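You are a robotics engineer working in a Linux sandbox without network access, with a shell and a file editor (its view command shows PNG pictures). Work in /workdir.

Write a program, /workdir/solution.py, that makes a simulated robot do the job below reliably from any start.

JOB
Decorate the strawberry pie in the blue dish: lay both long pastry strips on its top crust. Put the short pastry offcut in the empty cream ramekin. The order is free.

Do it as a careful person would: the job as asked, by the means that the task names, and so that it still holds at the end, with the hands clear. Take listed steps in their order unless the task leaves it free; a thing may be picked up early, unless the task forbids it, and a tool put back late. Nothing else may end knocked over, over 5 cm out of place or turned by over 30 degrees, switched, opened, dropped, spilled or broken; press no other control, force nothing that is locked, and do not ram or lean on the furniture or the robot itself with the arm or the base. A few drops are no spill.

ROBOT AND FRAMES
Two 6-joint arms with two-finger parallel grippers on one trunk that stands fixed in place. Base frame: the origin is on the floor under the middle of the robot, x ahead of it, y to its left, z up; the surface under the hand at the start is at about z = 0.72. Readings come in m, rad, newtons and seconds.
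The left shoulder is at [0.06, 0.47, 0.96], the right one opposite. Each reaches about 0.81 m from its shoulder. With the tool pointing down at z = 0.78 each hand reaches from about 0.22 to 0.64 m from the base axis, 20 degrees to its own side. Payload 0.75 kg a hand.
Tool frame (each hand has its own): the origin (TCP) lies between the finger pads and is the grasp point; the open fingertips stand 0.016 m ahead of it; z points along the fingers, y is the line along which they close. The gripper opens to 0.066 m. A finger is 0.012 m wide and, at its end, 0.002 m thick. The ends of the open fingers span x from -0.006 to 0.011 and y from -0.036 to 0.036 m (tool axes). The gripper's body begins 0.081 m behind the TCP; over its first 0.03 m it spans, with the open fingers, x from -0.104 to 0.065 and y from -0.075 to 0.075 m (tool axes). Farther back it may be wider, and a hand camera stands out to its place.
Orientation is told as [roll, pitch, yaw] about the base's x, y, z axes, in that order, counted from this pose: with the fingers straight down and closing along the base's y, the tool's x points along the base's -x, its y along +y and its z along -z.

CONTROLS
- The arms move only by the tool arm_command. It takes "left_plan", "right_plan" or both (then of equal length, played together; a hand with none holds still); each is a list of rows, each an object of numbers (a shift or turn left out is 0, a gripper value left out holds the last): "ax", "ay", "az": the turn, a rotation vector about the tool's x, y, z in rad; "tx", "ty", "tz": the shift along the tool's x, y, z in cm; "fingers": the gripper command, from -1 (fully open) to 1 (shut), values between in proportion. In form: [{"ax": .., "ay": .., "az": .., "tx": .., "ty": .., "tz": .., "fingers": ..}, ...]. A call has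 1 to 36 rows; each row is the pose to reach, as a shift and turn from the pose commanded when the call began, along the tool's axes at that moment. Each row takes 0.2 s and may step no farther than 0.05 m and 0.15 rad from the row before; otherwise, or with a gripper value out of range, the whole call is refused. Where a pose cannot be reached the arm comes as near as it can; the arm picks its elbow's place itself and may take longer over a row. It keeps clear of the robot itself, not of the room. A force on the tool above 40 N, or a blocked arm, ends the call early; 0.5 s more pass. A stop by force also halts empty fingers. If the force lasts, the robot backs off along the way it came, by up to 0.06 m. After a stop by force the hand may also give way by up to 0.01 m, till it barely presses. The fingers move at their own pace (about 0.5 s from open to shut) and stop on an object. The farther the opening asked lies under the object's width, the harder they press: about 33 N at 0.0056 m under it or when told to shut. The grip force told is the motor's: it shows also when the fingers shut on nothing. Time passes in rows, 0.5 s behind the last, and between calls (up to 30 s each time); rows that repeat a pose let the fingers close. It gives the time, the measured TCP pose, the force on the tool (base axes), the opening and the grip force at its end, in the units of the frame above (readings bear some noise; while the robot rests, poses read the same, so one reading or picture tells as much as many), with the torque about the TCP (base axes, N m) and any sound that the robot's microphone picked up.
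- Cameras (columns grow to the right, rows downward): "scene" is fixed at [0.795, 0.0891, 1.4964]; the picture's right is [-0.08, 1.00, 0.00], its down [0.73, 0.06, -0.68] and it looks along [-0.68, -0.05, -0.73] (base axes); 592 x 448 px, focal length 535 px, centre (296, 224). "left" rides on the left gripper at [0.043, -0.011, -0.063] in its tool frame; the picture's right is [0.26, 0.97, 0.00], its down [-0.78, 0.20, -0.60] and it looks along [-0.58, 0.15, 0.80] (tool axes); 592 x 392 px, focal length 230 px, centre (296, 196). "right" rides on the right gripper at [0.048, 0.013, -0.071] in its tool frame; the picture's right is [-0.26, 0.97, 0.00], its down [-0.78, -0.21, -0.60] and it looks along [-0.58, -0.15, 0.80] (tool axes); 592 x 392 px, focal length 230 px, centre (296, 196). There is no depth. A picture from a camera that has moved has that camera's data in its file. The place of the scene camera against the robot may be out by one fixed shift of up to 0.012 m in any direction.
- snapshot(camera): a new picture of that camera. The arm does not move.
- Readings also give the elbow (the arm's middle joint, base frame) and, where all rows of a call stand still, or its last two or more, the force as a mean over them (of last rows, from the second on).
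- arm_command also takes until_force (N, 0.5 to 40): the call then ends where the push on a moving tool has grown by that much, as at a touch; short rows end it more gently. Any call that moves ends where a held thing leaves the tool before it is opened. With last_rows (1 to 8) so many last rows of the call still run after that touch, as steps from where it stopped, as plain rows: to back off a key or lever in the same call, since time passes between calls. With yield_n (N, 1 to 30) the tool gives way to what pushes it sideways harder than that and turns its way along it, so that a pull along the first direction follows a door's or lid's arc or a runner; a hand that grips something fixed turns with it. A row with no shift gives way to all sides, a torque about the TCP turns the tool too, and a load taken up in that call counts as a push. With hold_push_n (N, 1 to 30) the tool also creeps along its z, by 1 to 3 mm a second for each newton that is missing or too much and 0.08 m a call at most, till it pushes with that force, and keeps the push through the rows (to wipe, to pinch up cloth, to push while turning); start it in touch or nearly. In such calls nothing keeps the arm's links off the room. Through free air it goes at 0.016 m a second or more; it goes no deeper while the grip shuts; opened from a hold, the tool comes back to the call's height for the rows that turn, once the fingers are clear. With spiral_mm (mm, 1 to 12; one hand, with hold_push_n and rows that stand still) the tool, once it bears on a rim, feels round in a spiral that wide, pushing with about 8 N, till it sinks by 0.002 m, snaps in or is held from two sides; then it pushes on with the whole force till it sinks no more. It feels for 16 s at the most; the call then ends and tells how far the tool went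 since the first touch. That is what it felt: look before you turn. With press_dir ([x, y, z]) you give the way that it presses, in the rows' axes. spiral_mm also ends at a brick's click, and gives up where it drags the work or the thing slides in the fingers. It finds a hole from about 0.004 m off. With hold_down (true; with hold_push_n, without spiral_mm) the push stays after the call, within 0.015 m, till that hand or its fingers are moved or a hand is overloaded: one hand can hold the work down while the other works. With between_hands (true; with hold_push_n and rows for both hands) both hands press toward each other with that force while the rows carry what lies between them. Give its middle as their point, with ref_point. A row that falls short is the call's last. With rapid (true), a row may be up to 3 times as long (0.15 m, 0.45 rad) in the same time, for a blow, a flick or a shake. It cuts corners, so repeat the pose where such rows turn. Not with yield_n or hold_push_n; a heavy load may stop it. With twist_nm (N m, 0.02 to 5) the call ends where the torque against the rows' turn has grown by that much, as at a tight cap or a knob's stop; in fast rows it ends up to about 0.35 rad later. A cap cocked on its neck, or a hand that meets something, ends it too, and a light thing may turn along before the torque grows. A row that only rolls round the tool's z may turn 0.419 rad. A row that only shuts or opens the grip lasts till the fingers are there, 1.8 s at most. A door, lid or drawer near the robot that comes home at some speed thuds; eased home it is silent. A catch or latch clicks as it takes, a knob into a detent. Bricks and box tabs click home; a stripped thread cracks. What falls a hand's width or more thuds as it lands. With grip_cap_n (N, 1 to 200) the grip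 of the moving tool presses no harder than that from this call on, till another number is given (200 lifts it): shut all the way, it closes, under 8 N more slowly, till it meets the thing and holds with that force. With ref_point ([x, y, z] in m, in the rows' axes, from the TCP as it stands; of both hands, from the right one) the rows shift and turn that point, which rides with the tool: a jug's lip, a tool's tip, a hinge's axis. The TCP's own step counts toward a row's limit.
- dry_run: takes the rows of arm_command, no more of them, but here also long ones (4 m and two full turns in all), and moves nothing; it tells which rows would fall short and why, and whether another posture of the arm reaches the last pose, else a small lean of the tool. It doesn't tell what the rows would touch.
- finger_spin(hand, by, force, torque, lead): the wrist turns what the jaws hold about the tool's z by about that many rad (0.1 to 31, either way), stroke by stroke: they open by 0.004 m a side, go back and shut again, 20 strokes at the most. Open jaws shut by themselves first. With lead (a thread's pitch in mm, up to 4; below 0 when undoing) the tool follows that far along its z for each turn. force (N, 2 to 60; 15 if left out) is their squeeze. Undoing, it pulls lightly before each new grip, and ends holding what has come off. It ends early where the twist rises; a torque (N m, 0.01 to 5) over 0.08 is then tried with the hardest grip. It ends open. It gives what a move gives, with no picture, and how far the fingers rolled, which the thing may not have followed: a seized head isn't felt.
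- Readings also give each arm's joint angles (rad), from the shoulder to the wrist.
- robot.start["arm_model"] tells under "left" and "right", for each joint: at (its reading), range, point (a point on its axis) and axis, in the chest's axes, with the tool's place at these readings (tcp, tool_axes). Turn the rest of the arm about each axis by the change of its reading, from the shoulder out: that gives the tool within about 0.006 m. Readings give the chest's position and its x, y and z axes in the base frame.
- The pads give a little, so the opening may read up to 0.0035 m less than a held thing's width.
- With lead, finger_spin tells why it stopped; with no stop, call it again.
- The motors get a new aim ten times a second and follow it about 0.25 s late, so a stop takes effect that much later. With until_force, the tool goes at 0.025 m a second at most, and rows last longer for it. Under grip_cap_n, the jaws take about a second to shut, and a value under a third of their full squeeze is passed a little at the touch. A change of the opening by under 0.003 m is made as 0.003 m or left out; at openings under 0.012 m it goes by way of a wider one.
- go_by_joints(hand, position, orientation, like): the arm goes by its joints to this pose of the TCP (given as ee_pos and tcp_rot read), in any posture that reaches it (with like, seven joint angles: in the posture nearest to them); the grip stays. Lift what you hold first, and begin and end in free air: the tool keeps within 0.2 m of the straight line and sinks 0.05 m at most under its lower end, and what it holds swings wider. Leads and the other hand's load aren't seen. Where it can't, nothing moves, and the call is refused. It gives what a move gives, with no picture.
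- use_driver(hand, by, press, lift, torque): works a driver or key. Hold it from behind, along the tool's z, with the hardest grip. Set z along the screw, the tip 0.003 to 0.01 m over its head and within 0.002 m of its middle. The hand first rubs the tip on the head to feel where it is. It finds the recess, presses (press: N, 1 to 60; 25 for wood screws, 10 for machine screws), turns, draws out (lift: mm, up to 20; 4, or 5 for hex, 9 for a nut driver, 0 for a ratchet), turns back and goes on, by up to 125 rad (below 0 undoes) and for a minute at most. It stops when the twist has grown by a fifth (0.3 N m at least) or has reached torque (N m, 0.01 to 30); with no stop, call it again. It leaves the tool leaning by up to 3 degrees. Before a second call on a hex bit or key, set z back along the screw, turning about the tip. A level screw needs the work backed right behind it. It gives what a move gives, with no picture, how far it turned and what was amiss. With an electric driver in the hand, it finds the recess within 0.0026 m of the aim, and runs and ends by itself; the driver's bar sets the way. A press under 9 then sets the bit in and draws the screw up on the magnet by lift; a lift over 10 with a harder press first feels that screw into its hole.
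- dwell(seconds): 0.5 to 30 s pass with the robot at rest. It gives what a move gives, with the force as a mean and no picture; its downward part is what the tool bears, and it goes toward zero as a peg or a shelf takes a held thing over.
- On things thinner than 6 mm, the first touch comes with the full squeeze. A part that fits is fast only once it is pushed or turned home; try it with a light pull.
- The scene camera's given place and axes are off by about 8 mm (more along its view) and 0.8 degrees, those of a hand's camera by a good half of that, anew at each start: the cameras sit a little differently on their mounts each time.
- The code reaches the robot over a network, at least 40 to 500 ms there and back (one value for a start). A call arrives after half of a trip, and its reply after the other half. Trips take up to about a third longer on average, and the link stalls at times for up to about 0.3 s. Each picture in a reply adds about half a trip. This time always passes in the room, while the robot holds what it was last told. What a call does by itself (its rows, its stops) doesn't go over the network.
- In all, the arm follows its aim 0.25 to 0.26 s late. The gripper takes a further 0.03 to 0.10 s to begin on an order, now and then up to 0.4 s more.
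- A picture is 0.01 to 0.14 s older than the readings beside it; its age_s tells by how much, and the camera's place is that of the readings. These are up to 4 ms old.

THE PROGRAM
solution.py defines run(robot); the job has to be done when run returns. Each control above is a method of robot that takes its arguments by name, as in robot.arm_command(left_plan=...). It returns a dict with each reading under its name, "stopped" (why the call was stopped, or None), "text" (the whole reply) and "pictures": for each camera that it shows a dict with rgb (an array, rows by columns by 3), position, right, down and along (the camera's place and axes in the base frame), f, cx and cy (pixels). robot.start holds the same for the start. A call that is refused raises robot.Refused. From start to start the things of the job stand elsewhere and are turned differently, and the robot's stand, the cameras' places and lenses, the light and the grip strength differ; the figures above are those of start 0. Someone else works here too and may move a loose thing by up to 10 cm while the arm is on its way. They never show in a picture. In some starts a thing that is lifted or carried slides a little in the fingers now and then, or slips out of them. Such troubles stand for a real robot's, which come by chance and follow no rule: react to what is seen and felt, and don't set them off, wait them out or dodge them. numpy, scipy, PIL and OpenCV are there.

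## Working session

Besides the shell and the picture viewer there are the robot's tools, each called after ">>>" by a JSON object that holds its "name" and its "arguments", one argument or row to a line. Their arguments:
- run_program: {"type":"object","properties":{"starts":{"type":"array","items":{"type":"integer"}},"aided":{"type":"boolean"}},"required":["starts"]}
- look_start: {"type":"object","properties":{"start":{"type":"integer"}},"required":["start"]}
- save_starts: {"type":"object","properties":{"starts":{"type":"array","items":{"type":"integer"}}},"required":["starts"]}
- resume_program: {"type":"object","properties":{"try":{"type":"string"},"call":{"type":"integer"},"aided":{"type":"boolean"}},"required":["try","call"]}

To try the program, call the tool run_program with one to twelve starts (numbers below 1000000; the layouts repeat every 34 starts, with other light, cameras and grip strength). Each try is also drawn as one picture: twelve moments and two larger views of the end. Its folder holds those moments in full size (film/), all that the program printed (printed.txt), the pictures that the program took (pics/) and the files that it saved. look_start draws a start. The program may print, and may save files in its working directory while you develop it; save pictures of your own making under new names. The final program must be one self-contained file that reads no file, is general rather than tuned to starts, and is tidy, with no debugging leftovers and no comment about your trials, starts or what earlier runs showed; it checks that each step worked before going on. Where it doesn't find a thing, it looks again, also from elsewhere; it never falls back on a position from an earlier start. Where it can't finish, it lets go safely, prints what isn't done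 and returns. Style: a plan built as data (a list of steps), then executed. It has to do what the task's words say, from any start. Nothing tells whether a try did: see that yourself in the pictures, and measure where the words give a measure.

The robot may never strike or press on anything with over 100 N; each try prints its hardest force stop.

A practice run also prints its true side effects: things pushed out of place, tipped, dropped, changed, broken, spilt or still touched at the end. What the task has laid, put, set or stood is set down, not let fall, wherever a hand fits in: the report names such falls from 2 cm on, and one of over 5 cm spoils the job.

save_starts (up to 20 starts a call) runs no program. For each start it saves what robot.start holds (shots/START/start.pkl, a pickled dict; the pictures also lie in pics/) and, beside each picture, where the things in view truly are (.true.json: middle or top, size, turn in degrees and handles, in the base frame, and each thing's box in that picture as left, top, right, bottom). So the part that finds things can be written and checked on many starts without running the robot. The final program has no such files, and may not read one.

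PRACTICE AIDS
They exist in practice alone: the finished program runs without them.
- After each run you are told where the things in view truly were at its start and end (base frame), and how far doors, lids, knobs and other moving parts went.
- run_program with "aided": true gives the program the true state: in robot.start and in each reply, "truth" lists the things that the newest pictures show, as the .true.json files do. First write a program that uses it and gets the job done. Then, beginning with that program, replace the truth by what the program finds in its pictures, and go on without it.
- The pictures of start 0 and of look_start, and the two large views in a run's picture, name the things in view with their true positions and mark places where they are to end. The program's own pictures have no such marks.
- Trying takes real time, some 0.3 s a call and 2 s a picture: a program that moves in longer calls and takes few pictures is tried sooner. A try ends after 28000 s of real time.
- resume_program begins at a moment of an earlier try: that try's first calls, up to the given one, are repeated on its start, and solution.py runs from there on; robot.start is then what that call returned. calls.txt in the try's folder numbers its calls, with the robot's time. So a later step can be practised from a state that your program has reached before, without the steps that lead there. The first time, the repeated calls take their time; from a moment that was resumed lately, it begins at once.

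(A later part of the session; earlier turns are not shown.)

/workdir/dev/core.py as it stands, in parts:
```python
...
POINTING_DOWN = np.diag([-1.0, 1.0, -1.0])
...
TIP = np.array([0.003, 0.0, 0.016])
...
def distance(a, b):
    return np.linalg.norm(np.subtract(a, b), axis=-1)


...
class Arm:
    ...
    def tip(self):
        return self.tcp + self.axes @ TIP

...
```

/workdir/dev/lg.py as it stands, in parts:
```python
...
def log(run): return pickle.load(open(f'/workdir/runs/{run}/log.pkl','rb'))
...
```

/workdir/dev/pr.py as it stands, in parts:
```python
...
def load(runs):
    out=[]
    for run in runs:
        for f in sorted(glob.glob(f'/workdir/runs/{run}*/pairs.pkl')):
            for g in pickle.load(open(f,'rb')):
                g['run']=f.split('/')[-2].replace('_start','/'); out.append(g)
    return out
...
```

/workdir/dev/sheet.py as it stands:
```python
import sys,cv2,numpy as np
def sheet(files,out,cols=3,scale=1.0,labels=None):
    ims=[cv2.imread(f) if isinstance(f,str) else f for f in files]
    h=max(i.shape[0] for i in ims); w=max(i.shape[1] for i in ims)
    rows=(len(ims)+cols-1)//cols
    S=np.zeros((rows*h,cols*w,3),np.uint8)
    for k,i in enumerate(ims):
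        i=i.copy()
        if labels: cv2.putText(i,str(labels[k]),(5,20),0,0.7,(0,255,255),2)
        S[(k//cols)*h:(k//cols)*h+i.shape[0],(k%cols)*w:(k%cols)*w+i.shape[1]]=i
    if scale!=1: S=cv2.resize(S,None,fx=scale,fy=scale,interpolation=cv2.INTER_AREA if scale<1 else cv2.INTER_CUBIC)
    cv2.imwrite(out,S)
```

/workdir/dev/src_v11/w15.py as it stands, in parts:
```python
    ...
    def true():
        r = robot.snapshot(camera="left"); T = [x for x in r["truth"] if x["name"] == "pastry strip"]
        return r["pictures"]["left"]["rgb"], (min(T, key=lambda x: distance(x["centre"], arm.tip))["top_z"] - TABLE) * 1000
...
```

```bash
cd /workdir; cat runs/08[0-9]_*/printed.txt runs/09[0-4]_*/printed.txt | grep -v "^calls" | cut -c1-150 | head -150
```

```text
| 745: 14,7 y13,11 x14,15 | 749: 12,11 y14,3 x12,3 | 758: 13,4 y12,4 x12,4 | 765: 12,4 y12,4 x12,4 | 773: 12,4 y12,4 x11,5 calls 21 real 102
| 745: 9,4 y5,1 x5,1 | 752: 5,1 y5,1 x5,1 | 757: 5,1 y5,1 x5,1 | 766: 5,1 y5,1 x5,1 | 775: 5,1 y5,1 x5,1 calls 24 real 58
| 745: 4,-0 y4,-0 x4,-0 | 754: 4,-0 y4,-0 x4,-0 | 759: 4,-0 y4,-0 x4,-0 | 767: 4,-0 y4,-0 x4,-0 | 776: 4,-0 y4,-0 x4,-0 calls 25 real 60
| 745: 5,5 y7,5 x9,4 | 751: 9,3 y23,3 x23,3 | 759: 23,3 y23,3 x23,3 | 764: 23,3 y23,3 x23,3 | 775: 23,3 y23,3 x23,3 calls 21 real 57
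| 745: 15,7 y22,1 x22,1 | 750: 22,1 y22,1 x22,1 | 759: 22,1 y22,1 x22,1 | 765: 22,1 y22,1 x22,1 | 776: 22,1 y22,1 x22,1 calls 21 real 59
| 744: 18,10 y31,12 x31,12 | 753: 31,12 y31,12 x31,12 | 759: 31,12 y31,12 x31,12 | 766: 31,12 y31,12 x31,12 | 776: 31,12 y31,12 x31,12 calls 22 real 5
o38R 14.5 >10.9! >8.9 >r H37 gone:0 ok
s45L 16.4 >12.2! >9.6! >6.8 >p H53 H91:89 w H97:98 w f55^18:0 ok
s35L 13.3 >9.9 >p H41 f57^13:0 ok
o39R 14.4 >10.8! >9.8 >r H35 f33:0 ok
s46L 16.5 >12.3 >p H50 f59^7:0 ok
s36L 13.2 >9.8 >p H40 f55^15:0 ok
o37R 14.7 >11.0! >10.0 >r H35 f32:0 ok
s44L 17.1 >12.8 >p H50 f54^8:0 ok
s34L 12.7 >9.5! >7.9! >6.7 >p H43 f54^15:0 ok
o38R 13.7 >10.2 >r H36 f36:66 w f37:0 ok
s45L 16.6 >12.4 >p H52 f62^7:0 ok
s35L 13.2 >9.9! >5.0 >p H43 f59^14:0 ok
o39R 14.7 >10.9 >r H36 f36:1 ok
s46L 16.5 >12.3 >p H50 f54^12:0 ok
s36L 11.8 >8.8! >4.7 >p H40 f54^20:0 ok
o37R 14.9 >11.2 >r H36 f36:0 ok
s44L 16.6 >12.4! >10.6! >9.0 >p H51 f58^8:0 ok
s34L 12.9 >9.6 >p H39 f56^15:0 ok
s65L l24 17.1 >11.1 >p H36 f57^11:0 ok
s58L l16 13.4 >8.7! >5.0 >p H36 f56^13:0 ok
o68L l42 14.7 >5.6 >t gone f43:0 Setback: the offcut is not where it was.
o56L l18 12.1 >7.8! >4.8! >t H56 f58:0 o44R l22 12.1 >4.8! >r f60 f55:0 ok
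o41R 14.3 >10.7! >9.3 >r H36 f36:0 ok
s47L 16.9 >12.6! >11.6 >p H51 f56^11:0 ok
s38L 13.1 >9.8! >6.3 >p H40 f54^14:0 ok
s65L l24 16.1 >10.5 >p gone gone:0 Setback: the strip does not show at the pie.
s53L 12.7 >9.5 >p H54 f68^7:0 ok
s58L l18 12.6 >8.2! >6.0 >p H30 f49^15:0 ok
o67L l44 13.7 >5.2 >t H39 f40:0 o46R l22 9.8 >4.0! >3.9 >r H45 f46:0 ok
o37R 15.2 >11.3 >r H36 f36:0 ok
s44L 17.7 >13.2 >p H51 f57^8:2 ok
s34L 13.4 >10.0 >p H39 f52^15:0 ok
  STOP 17 ['straddle', 'lower', 'play'] stopped in row 1 (right hand): the force on the tool passed its limit at 40 N (the readings are from after the
Setback: the right hand ran into something.
s40R 16.6 >12.4 >p H48 H110:145 w f61^7:0 ok
s32R 13.1 >9.8 >p f40^19 f40^18:0 ok
o28R 14.3 >8.7! >7.7! >5.0! gone:7 Setback: the offcut did not come up.
o24R 6.5 >2.6! >r H57 f60:0 ok
o37R 14.5 >10.9 >r H36 f39:0 ok
s44L 16.7 >12.5 >p H48 f64^7:0 ok
s34L 13.4 >10.0 >p H44 f57^14:0 ok
Setback: the strip is out of the left hand's reach.
Setback: the strip does not show at the pie.
Setback: the strip is out of the left hand's reach.
Setback: the strip is out of the left hand's reach.
Setback: the strip is out of the left hand's reach.
Setback: the strip is out of the left hand's reach.
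Setback: the strip is out of the left hand's reach.
Setback: the strip is out of the left hand's reach.
Not done: 1 of 1 offcut(s) not seen to lie at the ramekin.
Not done: 1 of 2 strip(s) not seen to lie at the pie.
Not done: 1 of 1 offcut(s) not seen to lie at the ramekin.
Setback: the right hand does not reach [ 0.74 -0.11  0.73].
Setback: the right hand does not reach [ 0.73 -0.11  0.73].
Setback: the right hand does not reach [ 0.73 -0.1   0.73].
Not done: 1 of 1 offcut(s) not seen to lie at the ramekin.
Setback: the offcut did not come up.
Setback: the offcut did not come up.
Setback: the ramekin is not where it was.
s64L l24 16.9 >11.0! >9.0 >p H41 f59^9:0 ok
s57L l18 13.2 >8.6! >7.6 >p H27 f46^15:0 ok
o66L l42 14.4 >5.5! >t gone f44:0 Setback: the offcut is not where it was.
o53L l16 7.4 >3.9! >3.0! >t H44 f37:0 o44R l26 19.3 >5.7 >r H53 f54:0 ok
o46R l20 10.0 >4.2! >4.0! >r H44 f56:3 ok
s63L l24 16.9 >11.0 >p H38 f52^16:0 ok
s56L l16 13.4 >8.7 >p H30 f46^14:0 ok
o65L l42 14.4 >5.5! >t H38 f32:0 o45R l18 14.3 >7.3! >6.3 >r H45 f45:0 ok
s66L l24 17.2 >11.2 gone:0 Setback: the strip did not come up.
s59L l16 13.8 >9.0! >6.1! >5.0 >p H41 f51^17:0 ok
s64L l22 13.5 >7.6! >6.6 >p H53 H49:159 w H48:192 w H42:199 w H40:244 w f42^6:0 ok
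o68L l44 14.5 >5.5 >t H39 f38:0 o47R l24 11.3 >5.4! >4.5! >r H41 f42:0 ok
s67L l24 16.9 >11.0! >10.0 >p H44 f46^14:0 ok
s59L l16 13.1 >8.5 >p H32 f47^15:0 ok
Setback: the offcut is not where it was.
o65L l42 14.4 >5.0 >t f39 f40:0 Setback: the offcut is not where it was.
Setback: the offcut is not where it was.
Setback: the offcut is not where it was.
Setback: the offcut is not where it was.
Setback: the offcut is not where it was.
Setback: the offcut is not where it was.
Setback: the offcut is not where it was.
Setback: the offcut is not where it was.
Not done: 1 of 1 offcut(s) not seen to lie at the ramekin.
Setback: the fingers did not come to rest on the table.
s58L l16 13.4 >8.7 >p H29 f46^15:0 ok
s65L l24 17.3 >10.1 >p H39 f54^11:0 ok
o67L l42 14.2 >5.4! gone:0 Setback: the offcut did not come up.
o68L l42 13.7 >5.2! gone:0 Setback: the offcut did not come up.
o65L l36 15.0 >5.7! >t H32 f34:0 Setback: the offcut is not where it was.
o50R l16 24.3 >7.8! >6.8! >5.8 >r H50 f50:0 ok
s67L l24 16.6 >10.8 >p H34 f50^8:0 ok
s60L l16 13.2 >8.6 >p H30 f45^14:0 ok
o69L l44 14.0 >5.3 >t H40 f37:0 o46R l22 10.6 >4.8 >r H43 f38:0 ok
s66L l24 17.1 >11.1 gone:0 Setback: the strip did not come up.
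s59L l16 13.8 >9.0! >5.7! >5.0! >p H43 f54^14:0 ok
s64L l22 13.7 >7.7 >p H40 f46^14:0 ok
o68L l42 14.6 >5.6! gone:0 Setback: the offcut did not come up.
o66L l38 11.3 >4.5 >t H48 f48:0 o47R l28 6.7 >2.7! >r H46 f50:0 ok
s65L l24 17.0 >11.1 >p H33 f47^12:1 ok
s58L l16 13.4 >8.7 >p H32 f48^14:0 ok
o68L l42 14.4 >5.5! >t gone f37:0 Setback: the offcut is not where it was.
Setback: the offcut is out of the right hand's reach.
Setback: the offcut is out of the right hand's reach.
Setback: the offcut is out of the right hand's reach.
Setback: the offcut is out of the right hand's reach.
Setback: the offcut is out of the right hand's reach.
Setback: the offcut is out of the right hand's reach.
Setback: the offcut is out of the right hand's reach.
Not done: 1 of 1 offcut(s) not seen to lie at the ramekin.
o28R 14.7 >11.0! >10.0 >r H35 f35:0 ok
s40R 17.0 >12.7! >11.7! >10.7 >p H48 H83:8 w f45^8:0 ok
s32R 13.4 >10.0 >p f43^14 Setback: the fingers were held up on their way down.
gone:0 Not done: 1 of 2 strip(s) not seen to lie at the pie.
o36R 15.5 >11.6 >r H36 f36:0 ok
s43L 16.5 >12.3 >p H52 f61^8:0 ok
s33L 13.4 >10.0! >6.9! >5.0! >p f54^17 f59^11:0 ok
s64L l24 16.9 >11.0! >9.0! >7.4! >p H46 f56^14:0 ok
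s57L l18 13.4 >8.7 >p H29 f46^16:0 ok
o66L l42 14.6 >5.5 >t H40 f35:0 o46R l18 10.6 >4.7! >4.2! >r H35 H33:195 w f35:0 ok
s65L l22 16.3 >10.6! >7.7 >p H41 f52^11:0 ok
s58L l16 12.8 >8.3 >p H32 f50^13:0 ok
o67L l44 14.3 >5.4 >t H36 f47:0 o46R l38 14.0 >5.0! >r f41 f43:0 ok
o38R 14.2 >10.6! >9.6 >r H37 f37:5 ok
s45L 16.5 >12.4 >p H51 f58^7:0 ok
s35L 13.1 >9.8! >5.5 >p H44 f57^14:0 ok
o53L 12.1 >9.0 >t H44 f43:0 o43R l20 8.9 >3.6! >r H48 H49:245 w f51:0 ok
o52L l8 11.6 >7.9! >6.9 >t H41 H38:325 w f41:0   STOP 101 ['straddle', 'move', 'play'] stopped in row 4 (right hand): the force on the tool passed its
Setback: the right hand ran into something.
o44L 14.4 >5.0 >t H50 f50:0 o45R l22 6.4 >2.6 >r H56 f59:0 ok
o53L 12.1 >9.0 >t H43 f43:0 Setback: the offcut is not where it was.
Not done: 1 of 1 offcut(s) not seen to lie at the ramekin.
s63L l22 16.9 >11.0 >p H35 f46^14:0 ok
s56L l16 13.6 >8.8 >p H29 f46^16:0 ok
o65L l42 14.0 >5.3! >t f38 f40:0 o45R l20 11.3 >5.3 >r H42 f42:0 ok
s67L l24 16.9 >11.0! >10.0 >p H48 f44^16:0 ok
s59L l16 12.8 >8.3! >5.0 >p H36 f53^15:0 ok
o65L l42 13.9 >5.3 >t H39 f35:0 o44R l22 12.6 >6.2 >r H39 f40:0 ok
s65L l24 17.5 >11.4! >6.6 >p H42 f44^17:0 ok
s58L l16 13.4 >8.7 >p H29 f46^16:0 ok
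o67L l42 14.6 >5.5 >t H34 f29:0 o50R l24 15.8 >8.3! >7.3 >r H38 f38:0 ok
s65L l24 17.1 >11.1 >p H36 f47^14:0 ok
s58L l16 13.5 >8.8 >p H29 f44^15:0 ok
o68L l42 14.7 >5.6! >t H37 H37:324 w H34:247 w f42:0 Setback: the offcut is not where it was.
o48R l32 46.8 >15.6 gone:0 Setback: the offcut did not come up.
```

```bash
cd /workdir; for s in 262 263 264 265 266 267 268 270; do echo == $s; ls runs/096_start$s/pics | grep png | sed 's/.png//; s/_scene/S/; s/_left/L/; s/_right/R/' | tr '\n' ' '; echo; done; cat > dev/sq.py <<'E'
import sys,glob
# print call durations following each scene picture that precedes a squeeze
for d in sorted(glob.glob(f'/workdir/runs/{sys.argv[1]}_start*')):
    L=[l.split() for l in open(d+'/calls.txt')]; T=[float(l[1]) for l in L]; N=[l[3] for l in L]
    out=[]
    for i in range(len(L)-6):
        if N[i]=='snapshot' and all(n=='arm_command' for n in N[i+1:i+6]):
            dt=[T[j+1]-T[j] for j in range(i,i+5)]
            if max(dt[1],dt[3],dt[4])<1.45 and abs(dt[1]-dt[4])<0.35 and dt[2]>dt[1]+0.05 and dt[0]<2.2: out.append(f'{i+1}:'+','.join('%.1f'%x for x in dt[1:]))
    print(d[-3:],' '.join(out))
E
python3 dev/sq.py 096
```

```text
== 262
000L 000R 000S 001S 006R 008R 012R 022S 030R 039S 040R 042R 064R 066R 069R 072R 101R 103R 106R 108R 109R 116L 118L 121L 132S 139S 143L 149S 153L 156L 159L 169S 176S 177L 195L 197L 201S 204L 206L 208L 218S 225S 226L 242L 244L 248S 251S 
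== 263
000L 000R 000S 001S 006R 008R 010R 020S 028S 032R 040S 045L 047L 051L 061S 069S 070L 089L 091L 096S 099L 102L 105L 115S 123S 124L 140L 142L 147S 150R 152R 154R 164S 171S 172R 175R 198R 200R 202R 204R 205R 212S 217R 220R 222R 233S 240S 241R 244R 264R 266R 268R 270R 271R 278S 
== 264
000L 000R 000S 003S 008R 011R 015R 022S 030S 033R 042S 047L 050L 052L 064S 072S 073L 093L 096L 101S 104L 107L 110L 121S 129L 137S 138L 154L 156L 161S 164R 166R 168R 176S 183S 184R 186R 208R 210R 212R 213R 220S 
== 265
000L 000R 000S 003S 008R 011R 014R 023S 031R 039S 042R 050S 055L 057L 059L 070S 078L 086S 087L 107L 109L 115S 118L 122L 125L 134S 142S 143L 161L 163L 168S 171R 173R 175R 184S 191S 192R 194R 215R 218R 220R 222R 223R 229S 
== 266
000L 000R 000S 002S 007R 009R 013R 022S 030S 031R 034R 060R 062R 065R 067R 068R 076L 078L 081L 093S 101S 102L 117L 120L 124S 127S 130L 134R 138L 143R 149L 152R 157L 159L 161L 171S 178L 186S 187L 205L 207L 211S 214S 217L 220R 224L 228R 232L 236R 
== 267
000L 000R 000S 003S 008R 010R 014R 026S 034R 042R 051S 055R 063S 068L 071L 074L 082S 090L 098S 099L 119L 121L 126S 129L 131L 134L 141S 149S 150L 168L 170L 175S 178R 180R 183R 194S 201R 209S 210R 213R 233R 235R 239R 241R 242R 250S 
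== 268
000L 000R 000S 001S 006R 009R 012R 023S 031S 032R 035R 061R 063R 065R 069R 070R 079L 081L 084L 093S 101S 105L 113S 118L 120L 123L 136S 143L 151S 152L 169L 171L 177S 180L 183L 185L 195S 202L 210L 218S 222L 229S 233L 236L 238L 248S 255S 256L 272L 274L 278S 281S 
== 270
000L 000R 000S 002S 007R 009R 011R 022S 030S 031R 035R 038R 060R 062R 065R 067R 068R 074L 078L 080L 094S 102L 110S 115L 121S 126L 129L 131L 142S 149L 157S 158L 176L 178L 183S 186L 189L 191L 201S 208S 209L 225L 227L 232S 235S 
260 19:0.8,1.0,0.8,0.8 77:0.8,1.7,0.8,0.7 84:0.8,1.0,0.7,0.8 131:0.8,1.0,0.8,0.8
261 21:0.9,1.2,0.9,1.0 33:0.9,1.0,1.0,1.0 101:0.9,1.1,1.0,0.9 112:1.0,1.8,1.0,0.9 119:0.9,5.7,1.0,1.0 333:0.9,1.0,0.9,1.0 341:0.9,5.8,0.9,0.9
262 19:0.9,1.5,0.8,0.9 26:0.9,5.7,0.8,1.0 110:0.9,1.1,0.9,0.9 144:0.9,1.0,0.9,0.9 190:0.9,1.1,0.8,0.9
263 17:0.9,5.8,1.0,1.0 43:0.9,1.0,1.0,1.0 98:0.9,5.8,1.0,1.0 142:1.0,1.9,0.9,1.0 206:1.0,1.1,1.0,1.0 217:0.9,1.0,0.9,1.0
264 20:0.8,5.6,0.7,0.8 56:0.8,1.0,0.8,0.8 64:0.7,1.6,1.2,0.8 105:0.8,1.6,0.8,0.8 112:0.8,1.0,0.8,0.8 154:0.8,1.0,0.8,0.8
265 20:0.9,1.4,0.9,0.9 27:0.9,1.2,0.9,0.9 60:1.0,1.1,0.9,1.3 67:0.9,1.3,1.0,0.9 75:1.0,1.7,1.3,1.0 115:1.0,1.1,0.9,0.9 160:0.9,1.2,0.9,0.9
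266 11:1.1,1.2,1.2,1.2 19:1.2,1.4,1.1,1.2 66:1.1,1.2,1.2,1.4 145:1.2,1.8,1.2,1.2 152:1.2,1.8,1.1,1.2
267 12:0.9,1.0,1.0,1.1 23:0.9,1.6,1.0,0.9 30:0.9,3.6,1.0,1.0 37:0.9,1.6,1.0,1.0 69:0.9,2.0,1.0,0.9 76:0.9,1.2,1.0,1.0 121:0.9,5.9,0.9,1.0 169:1.0,2.5,1.0,1.0 176:1.0,1.2,1.0,0.9
268 20:0.9,1.3,1.0,1.0 78:1.0,5.8,1.0,1.0 115:1.0,1.6,1.0,1.0 122:1.0,1.2,1.0,1.0 169:1.1,1.6,1.0,1.0 176:1.0,2.0,1.0,1.0 218:1.0,5.8,1.0,1.0
269 21:0.9,1.1,0.9,0.9 106:0.9,1.1,0.9,0.9 114:0.9,1.7,1.3,0.9 155:0.9,1.3,0.9,0.9 162:0.9,1.1,0.9,0.9
270 10:0.9,1.1,0.9,1.0 19:1.0,1.1,0.9,1.0 67:0.9,1.0,0.9,0.9 79:1.0,1.9,0.9,0.9 86:0.9,5.8,0.9,0.9 112:0.9,1.0,0.9,0.9 122:0.9,1.8,1.0,0.9 129:1.0,1.1,0.9,0.9 137:1.0,1.7,1.4,0.9 176:0.9,1.2,0.9,0.9
271 22:0.9,1.1,1.0,0.9 33:0.9,1.0,0.9,0.9 78:0.9,1.2,1.0,0.9 144:0.9,1.2,0.9,0.9
```

```bash
cd /workdir; cat > dev/sp2.py <<'E'
import sys,glob,cv2; sys.path.insert(0,'/workdir/dev')
from sheet import sheet
run=sys.argv[1]; cols=int(sys.argv[2]); sc=float(sys.argv[3]); ims=[];labs=[]
for a in sys.argv[4:]:
    s,ns=a.split(':')
    for n in ns.split(','):
        if n=='-': ims.append(ims[-1]*0); labs.append(''); continue
        f=glob.glob(f'/workdir/runs/{run}_start{s}/pics/{int(n):03d}_*.png')[0]; im=cv2.imread(f)
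        ims.append(im[20:240,186:406]); labs.append(s+' '+n)
sheet(ims,'/workdir/dev/view/a.png',cols,sc,labs)
E
python3 dev/sp2.py 096 8 1.05 262:121,-,143,159 263:10,-,32,154 264:15,-,33,168 265:14,31,42,175 267:14,34,42,183 268:84,-,105,238 268:185,202,222,238 270:80,102,115,191
```

```text
(no output)
```

View /workdir/dev/view/a.png

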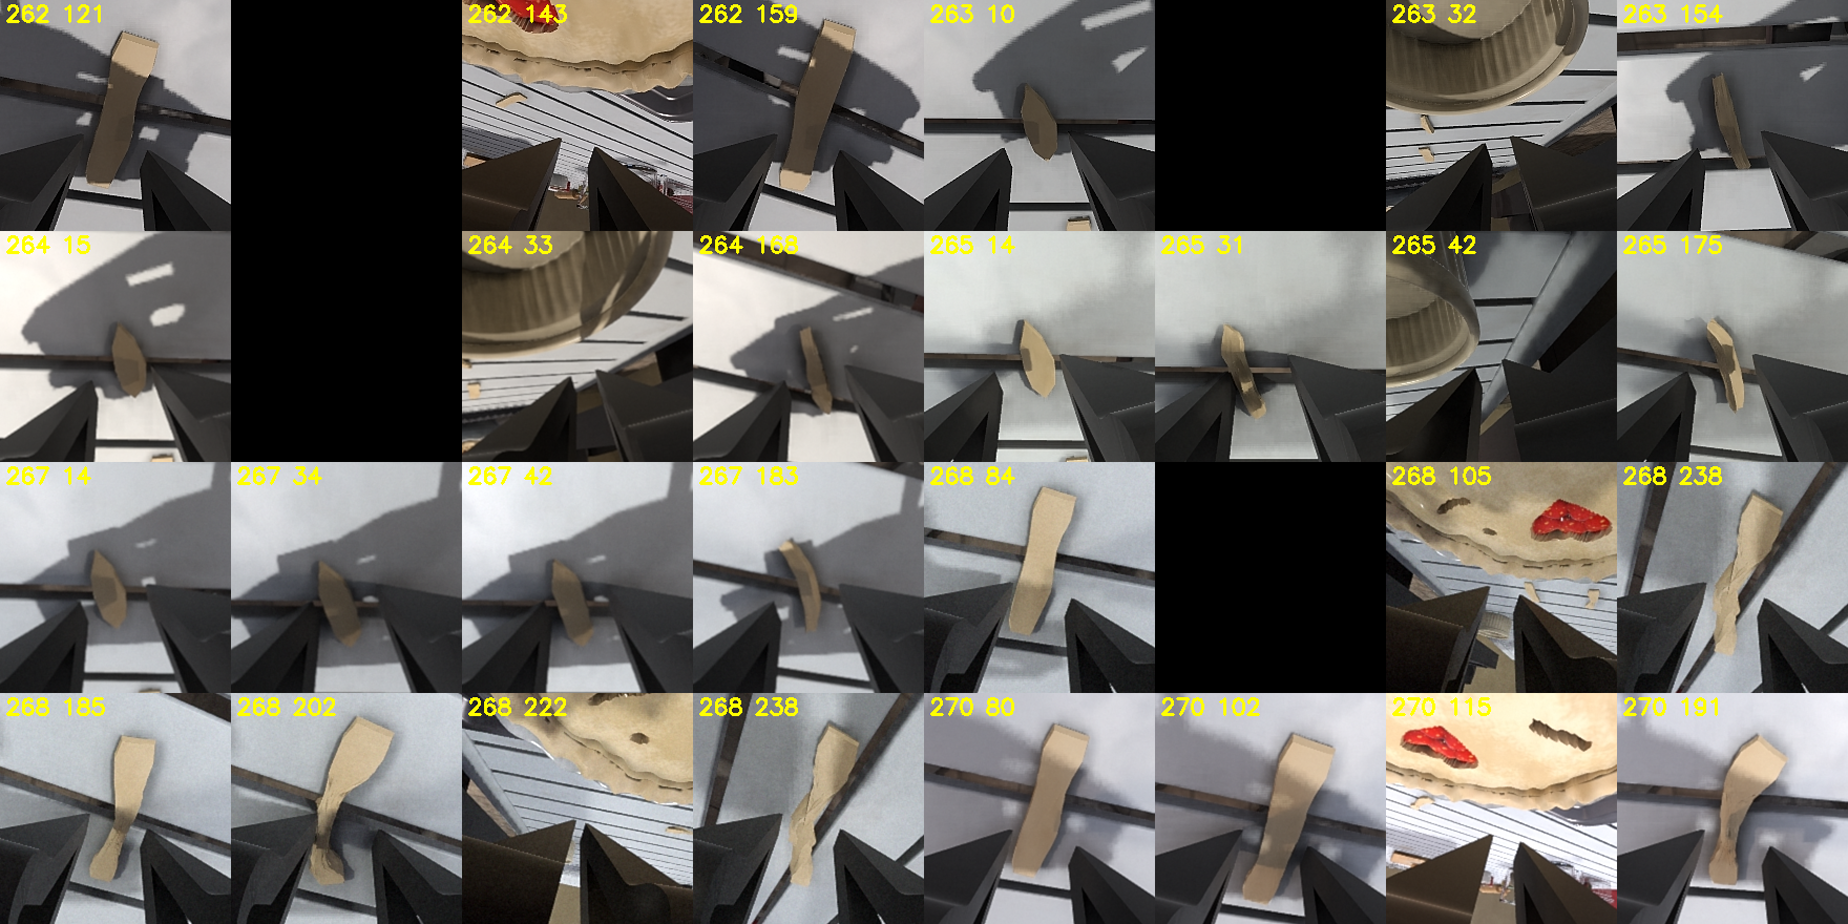

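```bash
cd /workdir; cat > dev/pstat.py <<'E'
import sys,glob,pickle; sys.path.insert(0,'/workdir/dev')
from lg import *
from core import *
from multiprocessing import Pool
def one(f):
    run=f.split('/')[-2]; out=[]
    try: L=log(run)
    except Exception: return out
    if 'truth' not in L[0][2]: return out
    for i,(n,k,r) in enumerate(L):
        if n=='arm_command' and k['tag'].endswith('swing/play') and 'squeeze' in L[i-1][1]['tag'] and all('squeeze' in L[i-j][1]['tag'] for j in range(1,6)):
            h='left' if 'left_plan' in k else 'right'; R=[L[i-j][2] for j in (5,4,3,2,1)]
            row=L[i-3][1][h+'_plan'][-1]
            if 'fingers' not in row: continue
            cmd=(1-row['fingers'])/2*66
            t=np.diff([x['time'] for x in R]); closing=t[1]-min(t[0],t[2],t[3])
            j=i-1; nsq=0
            while 'straddle' not in L[j][1]['tag']:
                nsq+='squeeze' in L[j][1]['tag']; j-=1
            A=Rotation.from_euler('xyz',R[-1][h+'_tcp_rot']).as_matrix()@POINTING_DOWN; tip=np.array(R[-1][h+'_ee_pos'])+A@TIP; lean=np.arccos(-A[2,2])
            pre=[t_ for jj in range(max(j-30,1),i) if L[jj][0]=='snapshot' for t_ in L[jj][2].get('truth',[]) if t_['name'] in('pastry strip','pastry offcut')]
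            if not pre: continue
            kind=min(pre,key=lambda t_:distance(t_['centre'][:2],tip[:2]))['name'][7:]
            S=[x for x in L[i+1:i+4] if x[0]=='snapshot']
            if not S: continue
            A2=Rotation.from_euler('xyz',r[h+'_tcp_rot']).as_matrix()@POINTING_DOWN; tip2=np.array(r[h+'_ee_pos'])+A2@TIP
            T=[t_ for x in S for t_ in x[2]['truth'] if t_['name'][7:]==kind]
            held=any(distance(t_['centre'][:2],tip2[:2])<0.06 and t_['top_z']>tip2[2]-0.015 for t_ in T)
            stay=any(distance(t_['centre'][:2],tip[:2])<0.045 and t_['top_z']<0.76 for t_ in T)
            wipes=0
            for x in L[i+1:]:
                if 'straddle' in x[1]['tag']: break
                wipes+=x[1]['tag'].endswith('wipe/play') and len(list(x[1].values())[0])>2
            out.append(dict(run=run,i=i,kind=kind,lean=lean,cmd=cmd,op=[x[h+'_gripper_width']*1e3 for x in R],gf=[x[h+'_grasp_force'] for x in R],closing=closing,n=nsq//5,res='H' if held else 'miss' if stay else 'drop',wipes=wipes,stop=r['stopped'],op2=r[h+'_gripper_width']*1e3,gf2=r[h+'_grasp_force'],txt=[x['text'] for x in R[2:3]]))
    return out
if __name__=='__main__':
    F=sorted(glob.glob('/workdir/runs/0[5-9]*/log.pkl'))
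    with Pool(2) as P: R=sum(P.map(one,F),[])
    pickle.dump(R,open('/workdir/dev/pstat.pkl','wb')); print(len(F),len(R))
E
time python3 dev/pstat.py; python3 - <<'E'
import pickle,numpy as np
from collections import Counter,defaultdict
R=pickle.load(open('/workdir/dev/pstat.pkl','rb'))
D=defaultdict(Counter)
for r in R:
    if r['lean']>0.13: continue
    c='long' if r['closing']>3 else 'mid' if r['closing']>0.42 else 'quick'
    D[(r['kind'],min(r['n'],2),c)][r['res']+('w' if r['wipes'] else '')]+=1
for k in sorted(D): print(k,dict(D[k]))
print(Counter(r['run'][:3] for r in R))
E
```

```text
181 492
('offcut', 1, 'long') {'missw': 1, 'miss': 1, 'H': 4}
('offcut', 1, 'mid') {'H': 2}
('offcut', 1, 'quick') {'H': 37, 'Hw': 4, 'miss': 1}
('offcut', 2, 'long') {'H': 4, 'Hw': 1}
('offcut', 2, 'mid') {'miss': 2, 'drop': 2}
('offcut', 2, 'quick') {'H': 16}
('strip', 1, 'long') {'H': 13, 'miss': 2, 'drop': 2, 'Hw': 2}
('strip', 1, 'mid') {'H': 1, 'drop': 1}
('strip', 1, 'quick') {'H': 66, 'Hw': 4, 'miss': 5, 'drop': 2}
('strip', 2, 'long') {'H': 7}
('strip', 2, 'mid') {'miss': 2, 'H': 5, 'drop': 1}
('strip', 2, 'quick') {'Hw': 4, 'H': 32, 'miss': 1}
Counter({'074': 52, '090': 48, '067': 42, '068': 40, '086': 39, '066': 37, '077': 36, '065': 32, '062': 31, '064': 30, '094': 28, '070': 27, '071': 27, '059': 12, '088': 5, '091': 2, '092': 2, '089': 1, '093': 1})
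real	0m3.826s
user	0m2.836s
sys	0m2.970s
```

```bash
cd /workdir; python3 - <<'E'
import pickle,numpy as np
R=pickle.load(open('/workdir/dev/pstat.pkl','rb'))
def show(r): print(r['run'][:3],r['run'][9:],r['i'],r['kind'][0],'n%d'%r['n'],'cmd %.1f'%r['cmd'],'op',np.round(np.array(r['op'][2:]+[r['op2']])-r['cmd'],1),'gf',r['gf'][2:]+[r['gf2']],'t%.1f'%r['closing'],r['res'],r['wipes'] or '',(r['stop'] or '')[:20])
L=[r for r in R if r['lean']<0.13]
print('LONG'); [show(r) for r in L if r['closing']>3]
print('QUICK bad'); [show(r) for r in L if r['closing']<0.42 and (r['res']!='H' or r['wipes'])]
print('QUICK good sample'); [show(r) for r in L if r['closing']<0.42 and r['res']=='H' and not r['wipes'] and r['run'][:3] in('086',)]
print([r['txt'][0][:400] for r in L if r['closing']>3][0])
E
```

```text
LONG
059 3 34 o n2 cmd 9.3 op [0.4 0.4 0.4 0.4] gf [0.1, 0.0, 0.3, 0.1] t4.8 H  
059 9 96 s n1 cmd 12.8 op [0.1 0.1 0.1 0.1] gf [0.0, 0.4, 0.1, 0.0] t4.8 H  
062 12 79 s n1 cmd 12.5 op [ 0.4  0.4  0.4 -0.4] gf [0.1, 0.0, 0.0, 0.1] t4.8 miss  
062 8 92 s n1 cmd 10.7 op [0.2 0.2 0.2 0.2] gf [0.2, 0.2, 0.1, 0.0] t4.9 H  
062 8 260 s n2 cmd 11.1 op [0.4 0.4 0.4 0.4] gf [0.1, 0.0, 0.1, 0.0] t4.9 H  
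064 27 23 o n1 cmd 11.5 op [ 0.5  0.2  0.2 -0.3] gf [0.1, 0.1, 0.3, 0.1] t4.8 miss 1 
064 28 87 s n2 cmd 10.8 op [0.3 0.3 0.3 0.1] gf [0.6, 0.3, 0.4, 0.0] t4.9 H  
064 29 146 s n1 cmd 9.9 op [0.4 0.4 0.4 0.4] gf [0.2, 0.5, 0.4, 0.1] t4.8 H  
065 27 78 s n2 cmd 11.2 op [0.2 0.5 0.5 0.2] gf [0.4, 0.1, 0.2, 0.1] t4.9 H  
065 33 121 s n1 cmd 10.0 op [0.2 0.2 0.2 0.6] gf [0.0, 0.1, 0.0, 0.1] t4.8 H  
065 36 33 o n2 cmd 9.9 op [0.1 0.1 0.1 0.5] gf [0.1, 0.0, 0.0, 0.1] t4.9 H 1 
065 42 81 s n1 cmd 12.5 op [0.4 0.4 0.4 0.4] gf [0.1, 0.0, 0.0, 0.0] t4.8 drop  
068 147 27 o n1 cmd 11.1 op [0.1 0.1 0.1 0.5] gf [0.1, 0.1, 0.0, 0.0] t3.7 miss  
068 147 116 s n1 cmd 9.9 op [0.3 0.3 0.3 0.3] gf [0.0, 0.5, 0.1, 0.1] t4.7 H 1 
068 160 23 o n1 cmd 10.6 op [0.4 0.4 0.4 0.3] gf [0.1, 0.8, 0.3, 0.0] t5.0 H  
068 160 80 s n2 cmd 7.4 op [0.3 0.3 0.3 0.2] gf [0.2, 0.2, 0.1, 0.0] t4.8 H  
068 162 125 s n1 cmd 9.9 op [0.1 0.1 0.1 0.4] gf [0.0, 0.1, 0.1, 0.1] t4.9 H  
068 164 32 o n2 cmd 7.1 op [0.2 0.2 0.2 0.2] gf [0.2, 0.4, 0.6, 0.0] t4.8 H  
068 165 84 s n1 cmd 10.5 op [ 0.3  0.3  0.3 -0. ] gf [0.4, 0.1, 0.7, 0.0] t4.8 H  
068 168 133 s n1 cmd 12.4 op [ 0.5  0.5  0.5 -0.5] gf [0.0, 0.2, 0.1, 0.0] t4.8 drop  
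068 169 95 o n1 cmd 8.9 op [0.4 0.4 0.4 0.1] gf [1.3, 1.0, 1.2, 0.1] t4.7 H  
068 169 143 s n1 cmd 12.6 op [0.1 0.1 0.1 0.4] gf [0.1, 0.0, 0.0, 0.0] t4.8 H  
068 169 187 s n1 cmd 7.6 op [0.5 0.5 0.5 0.1] gf [0.7, 0.4, 0.7, 0.0] t4.9 H  
074 213 120 s n1 cmd 12.8 op [ 0.4 -0.5 -0.5 -0.5] gf [0.2, 0.3, 0.5, 0.1] t4.8 H  
074 215 134 s n1 cmd 9.8 op [0.4 0.4 0.4 0.1] gf [0.5, 0.7, 1.1, 0.0] t4.8 H  
074 219 77 s n1 cmd 12.8 op [ 0.2  0.2  0.2 -0.2] gf [0.0, 0.1, 0.1, 0.2] t4.9 H 1 
074 219 157 s n2 cmd 6.5 op [0.2 0.2 0.2 0.1] gf [0.2, 0.3, 0.2, 0.1] t4.9 H  
074 220 88 s n1 cmd 12.5 op [ 0.4  0.4  0.4 -0.3] gf [0.1, 0.1, 0.0, 0.1] t4.9 H  
074 223 27 o n1 cmd 10.9 op [0.3 0.3 0.3 0.3] gf [0.0, 0.1, 0.0, 0.0] t4.9 H  
077 226 125 s n1 cmd 12.6 op [ 0.4  0.4  0.4 -0.5] gf [0.3, 0.1, 0.6, 0.0] t4.8 miss  
077 227 139 s n2 cmd 5.1 op [0.3 0.3 0.3 0.3] gf [0.4, 0.6, 0.4, 0.0] t4.8 H  
077 231 184 s n3 cmd 4.3 op [0.5 0.5 0.5 0.1] gf [0.4, 0.1, 0.2, 0.0] t4.8 H  
086 238 33 o n2 cmd 10.0 op [0.3 0.3 0.3 0. ] gf [0.0, 0.8, 0.3, 0.1] t4.9 H  
086 239 106 s n1 cmd 12.4 op [0.6 0.6 0.6 0.1] gf [0.8, 0.8, 0.7, 0.1] t4.9 H  
086 243 36 o n2 cmd 9.3 op [ 0.5  0.5 -0.3 -0.6] gf [1.3, 1.1, 1.3, 0.1] t4.8 H  
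086 245 130 s n1 cmd 10.0 op [0.4 0.4 0.4 0.1] gf [0.4, 0.2, 0.1, 0.1] t4.9 H  
092 149 131 o n1 cmd 5.0 op [0.3 0.3 0.3 0.3] gf [0.1, 0.0, 0.1, 0.1] t4.8 H  
QUICK bad
059 0 92 s n2 cmd 10.7 op [-0.2 -0.2 -0.2 -0.2] gf [0.1, 0.1, 0.0, 0.1] t0.1 H 1 
062 0 86 s n1 cmd 12.6 op [-0.4 -0.4 -0.4 -0.4] gf [0.7, 0.1, 0.1, 0.1] t0.1 H 1 
062 8 151 o n1 cmd 5.0 op [-0.8 -0.8 -0.8 -0.8] gf [0.2, 0.6, 0.2, 0.1] t0.3 H 2 
064 27 95 s n1 cmd 12.4 op [0.1 0.6 0.6 0.6] gf [0.0, 0.2, 0.1, 0.1] t0.3 miss  
064 30 24 o n1 cmd 10.9 op [-0.3 -0.3  0.  -0.3] gf [0.6, 0.2, 0.7, 0.1] t0.3 H 1 
064 31 84 s n1 cmd 12.1 op [ 0.1 -0.2 -0.2 -0.2] gf [0.4, 0.4, 0.1, 0.0] t0.1 H 2 
064 8 26 o n1 cmd 10.3 op [-0.2 -0.2 -0.2 -0.2] gf [0.4, 0.8, 0.3, 0.0] t0.3 H 6 
064 8 224 s n1 cmd 10.3 op [-0.2 -0.2 -0.2 -0.5] gf [0.3, 0.4, 0.8, 0.1] t0.3 H 8 
065 36 152 s n1 cmd 12.0 op [-0.2 -0.2 -0.2 -0.2] gf [0.3, 0.5, 0.2, 0.1] t0.3 miss  
065 36 181 s n1 cmd 10.4 op [-0.4 -0.4 -0.4 -0.4] gf [0.1, 0.0, 0.0, 0.1] t0.3 miss  
065 36 215 s n1 cmd 11.9 op [ 0.3  0.3  0.3 -0.1] gf [2.3, 1.4, 2.0, 0.0] t0.3 miss  
068 165 133 o n1 cmd 16.5 op [-1.4 -1.6 -1.6 -1.6] gf [1.1, 0.2, 1.3, 0.0] t0.2 miss  
074 212 137 s n2 cmd 10.0 op [-0.3 -0.3 -0.3 -0.3] gf [0.2, 0.1, 0.2, 0.0] t0.3 miss  
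077 226 173 s n3 cmd 3.8 op [0.2 0.2 0.2 0.2] gf [0.3, 0.8, 0.5, 0.3] t0.4 H 4 
077 234 92 s n1 cmd 12.6 op [-1.4 -1.4 -1.8  0.7] gf [1.8, 1.0, 1.2, 0.0] t0.0 miss  
086 236 103 s n3 cmd 6.8 op [0.2 0.2 0.2 0.2] gf [0.1, 0.3, 0.1, 0.0] t0.1 H 2 
086 239 24 o n1 cmd 10.2 op [-0.1 -0.1 -0.1 -0.1] gf [0.1, 0.2, 0.3, 0.2] t0.2 H 1 
086 246 43 s n1 cmd 12.4 op [-0.4 -0.4 -0.4 -0.4] gf [0.1, 0.1, 0.1, 0.0] t0.1 H 1 
086 246 125 s n1 cmd 9.8 op [-0.2 -0.2 -0.2 -0.2] gf [0.1, 0.0, 0.1, 0.0] t0.3 drop  
090 246 98 s n3 cmd 10.7 op [-0.1 -0.1 -0.1 -0.1] gf [0.2, 0.2, 0.4, 0.1] t0.0 H 1 
090 246 182 s n1 cmd 10.0 op [-0.4 -0.4 -0.4 -0.4] gf [0.8, 0.6, 0.1, 0.0] t0.1 drop  
QUICK good sample
086 236 34 o n2 cmd 8.9 op [0.1 0.1 0.1 0.1] gf [0.0, 1.0, 0.4, 0.0] t0.2 H  
086 236 212 s n1 cmd 9.9 op [-0.2 -0.2 -0.2 -0.5] gf [0.5, 0.7, 1.4, 0.1] t0.2 H  
086 237 34 o n2 cmd 9.8 op [-0.6 -0.4 -0.4 -0.6] gf [0.4, 0.5, 0.2, 0.0] t0.3 H  
086 237 137 s n1 cmd 9.8 op [-0.4 -0.4 -0.4 -0.6] gf [0.6, 0.2, 0.8, 0.1] t0.3 H  
086 238 88 s n1 cmd 12.8 op [-0.1  0.2  0.2 -0.4] gf [0.4, 1.0, 0.4, 0.0] t0.1 H  
086 238 149 s n3 cmd 6.7 op [-0.5 -0.5 -0.5 -0.8] gf [0.1, 0.1, 0.0, 0.3] t0.3 H  
086 239 162 s n2 cmd 5.0 op [-0.4 -0.4 -0.4 -0.6] gf [0.2, 0.6, 0.5, 0.0] t0.2 H  
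086 240 25 o n1 cmd 10.9 op [ 0.3  0.3  0.3 -0.3] gf [2.1, 1.1, 1.0, 0.1] t0.0 H  
086 240 84 s n1 cmd 12.3 op [-0.4 -0.4 -0.4 -0.4] gf [0.0, 0.1, 0.0, 0.0] t0.3 H  
086 240 137 s n2 cmd 4.7 op [-0.7 -0.7 -0.7 -0.7] gf [0.8, 0.0, 0.5, 0.4] t0.2 H  
086 241 26 o n1 cmd 11.2 op [ 0.   0.  -0.2 -0.4] gf [1.8, 1.3, 0.8, 0.2] t0.3 H  
086 241 96 s n3 cmd 9.0 op [-0. -0. -0. -0.] gf [0.0, 0.1, 0.6, 0.1] t0.3 H  
086 241 143 s n1 cmd 9.6 op [-0.4 -0.4 -0.4 -0.6] gf [1.5, 0.6, 1.0, 0.0] t0.2 H  
086 243 101 s n2 cmd 11.6 op [-0.1 -0.1 -0.1 -0.1] gf [0.2, 0.1, 0.1, 0.1] t0.3 H  
086 243 157 s n2 cmd 6.3 op [-0.1 -0.1 -0.1 -0.1] gf [0.6, 0.1, 0.4, 0.1] t0.3 H  
086 244 74 s n1 cmd 9.5 op [-0.6 -0.6 -0.6 -0.6] gf [0.5, 0.4, 0.4, 0.0] t0.3 H  
086 245 25 o n1 cmd 11.3 op [-0.1 -0.1 -0.1 -0.1] gf [0.0, 0.5, 0.3, 0.0] t-0.1 H  
086 245 83 s n1 cmd 13.2 op [-0.  -0.   0.2 -0. ] gf [0.7, 0.1, 0.2, 0.1] t0.1 H  
086 247 82 s n1 cmd 12.5 op [-0.1 -0.1 -0.1 -0.1] gf [0.1, 0.2, 0.5, 0.0] t0.2 H  
086 247 127 s n1 cmd 10.0 op [-0.2 -0.2 -0.2 -0.2] gf [0.1, 0.0, 0.0, 0.1] t0.0 H  
time: 40.7
left_ee_pos: [0.2725, 0.3985, 0.986]
left_tcp_rot: [-0.002, 0.003, 0.003]
left_wrist_force: [3.0, -1.4, -0.9]
left_mean force: [3.27, -1.42, -0.62]
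left_ft_torque: [0.0, 0.03, 0.05]
left_gripper_width: 0.0659
left_grasp_force: 0.0
left_joint angles: [0.321, -0.414, 0.0, 2.231, 0.003, 1.328, 0.323]
left_elbow: [-0.003, 0.491, 1.259]
right_ee_pos: [0.3757, -0.0685, 0.7378]
right_tcp_rot: 
```

```bash
cd /workdir; python3 - <<'E'
import json,glob,numpy as np
S={'L':np.array([0.06,0.47,0.96]),'R':np.array([0.06,-0.47,0.96])}
for s in (112,146,106,108,115,119,120,110):
    f=sorted(glob.glob(f'shots/{s}/pics/*scene*.true.json'))
    T=json.load(open(f[0])); T=T if isinstance(T,list) else T.get('things',T)
    print(s,s%34,[(t['name'][-6:],np.round(t['centre'][:2],3).tolist(),[round(float(np.linalg.norm(np.array(t['centre'][:2])-v[:2])),3) for v in S.values()]) for t in T if t['name'] in('pastry strip','pastry offcut','ramekin','strawberry pie')])
E
```

```text
112 10 [('offcut', [0.742, 0.006], [0.825, 0.832]), ('amekin', [0.723, -0.199], [0.942, 0.716]), (' strip', [0.651, 0.055], [0.722, 0.791]), ('ry pie', [0.449, 0.289], [0.429, 0.853]), (' strip', [0.717, 0.13], [0.74, 0.89])]
146 10 [('offcut', [0.742, 0.006], [0.825, 0.832]), ('amekin', [0.723, -0.199], [0.942, 0.716]), (' strip', [0.651, 0.055], [0.722, 0.791]), ('ry pie', [0.449, 0.289], [0.429, 0.853]), (' strip', [0.717, 0.13], [0.74, 0.89])]
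106 4 [('offcut', [0.671, 0.077], [0.726, 0.82]), ('amekin', [0.615, -0.098], [0.794, 0.668]), (' strip', [0.581, 0.125], [0.625, 0.791]), ('ry pie', [0.378, 0.36], [0.336, 0.889]), (' strip', [0.646, 0.201], [0.645, 0.891])]
108 6 [('offcut', [0.671, 0.077], [0.726, 0.82]), ('amekin', [0.684, -0.159], [0.886, 0.697]), (' strip', [0.581, 0.125], [0.625, 0.791]), ('ry pie', [0.378, 0.36], [0.336, 0.889]), (' strip', [0.646, 0.201], [0.645, 0.891])]
115 13 [('offcut', [0.671, 0.077], [0.726, 0.82]), ('amekin', [0.647, -0.142], [0.848, 0.672]), (' strip', [0.581, 0.125], [0.625, 0.791]), ('ry pie', [0.378, 0.36], [0.336, 0.889]), (' strip', [0.646, 0.201], [0.645, 0.891])]
119 17 [('offcut', [0.671, 0.077], [0.726, 0.82]), ('amekin', [0.57, -0.103], [0.767, 0.628]), (' strip', [0.581, 0.125], [0.625, 0.791]), ('ry pie', [0.378, 0.36], [0.336, 0.889]), (' strip', [0.646, 0.201], [0.645, 0.891])]
120 18 [('offcut', [0.671, 0.077], [0.726, 0.82]), ('amekin', [0.624, -0.102], [0.803, 0.673]), (' strip', [0.581, 0.125], [0.625, 0.791]), ('ry pie', [0.378, 0.36], [0.336, 0.889]), (' strip', [0.646, 0.201], [0.645, 0.891])]
110 8 [('offcut', [0.289, -0.388], [0.888, 0.243]), ('amekin', [0.242, -0.154], [0.65, 0.365]), (' strip', [0.337, -0.298], [0.816, 0.326]), ('ry pie', [0.572, -0.096], [0.763, 0.634]), (' strip', [0.413, -0.364], [0.906, 0.369])]
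```

View /workdir/runs/087_start248/film.png

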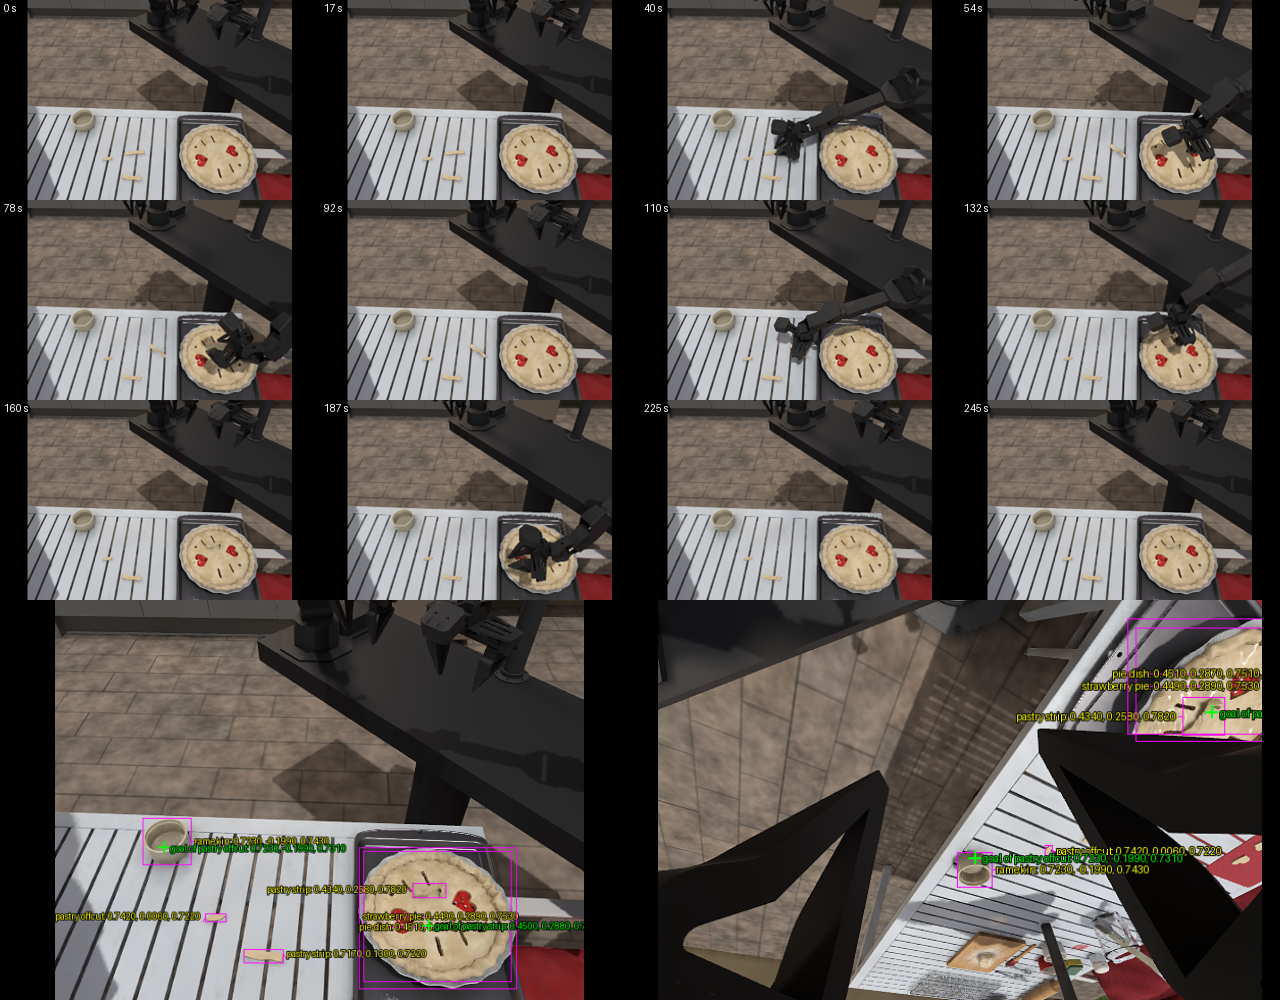

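```bash
cd /workdir; ls runs/096_start261/film; sed -n 118,150p runs/096_start261/calls.txt | tr '\n' ';'; for n in 141 150 167; do cat runs/096_start261/pics/${n}_left.json; echo; done; python3 - <<'E'
import sys,glob; sys.path.insert(0,'dev')
from sheet import sheet; import cv2
r='runs/096_start261/'
F=sorted(glob.glob(r+'film/*'))
ims=[cv2.imread(r+'pics/149_scene.png')[220:448,0:260]]+[cv2.imread(f)[220:448,0:260] for f in F[6:9]]+[cv2.imread(r+'pics/150_left.png')[0:228,170:430],cv2.imread(r+'pics/167_left.png')[0:228,332:592]]
sheet(ims,'dev/view/b.png',3,2.2)
E
```

```text
00_0s.png
01_19s.png
02_48s.png
03_77s.png
04_115s.png
05_145s.png
06_191s.png
07_239s.png
08_330s.png
09_409s.png
10_491s.png
11_497s.png
118 156.8 s arm_command;119 157.0 s snapshot;120 158.1 s arm_command;121 159.0 s arm_command;122 164.7 s arm_command;123 165.7 s arm_command;124 166.7 s arm_command;125 169.8 s arm_command;126 170.0 s snapshot;127 170.4 s snapshot;128 171.5 s arm_command;129 173.2 s arm_command;130 174.7 s arm_command;131 175.9 s arm_command;132 176.8 s arm_command;133 177.8 s arm_command;134 179.6 s arm_command;135 180.9 s arm_command;136 182.1 s arm_command;137 187.0 s arm_command;138 188.0 s arm_command;139 190.9 s arm_command;140 191.9 s arm_command;141 193.6 s arm_command;142 193.8 s snapshot;143 195.3 s arm_command;144 195.5 s snapshot;145 198.2 s arm_command;146 199.2 s arm_command;147 200.1 s arm_command;148 201.1 s arm_command;149 202.0 s arm_command;150 202.9 s arm_command;{"position": [0.4386, 0.0701, 0.8075], "right": [0.981, 0.1937, -0.0143], "down": [0.16, -0.7641, 0.6249], "along": [0.1101, -0.6153, -0.7805], "f": 229.5, "cx": 296.0, "cy": 196.0, "age_s": 0.038}
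{"position": [0.3921, 0.398, 0.9024], "right": [0.8199, 0.5715, -0.0354], "down": [0.4643, -0.6274, 0.6252], "along": [0.3351, -0.529, -0.7797], "f": 229.5, "cx": 296.0, "cy": 196.0, "age_s": 0.025}
{"position": [0.4217, 0.3749, 0.8673], "right": [0.967, -0.1728, -0.1874], "down": [0.1627, -0.1473, 0.9756], "along": [-0.1962, -0.9739, -0.1143], "f": 229.5, "cx": 296.0, "cy": 196.0, "age_s": 0.031}
```

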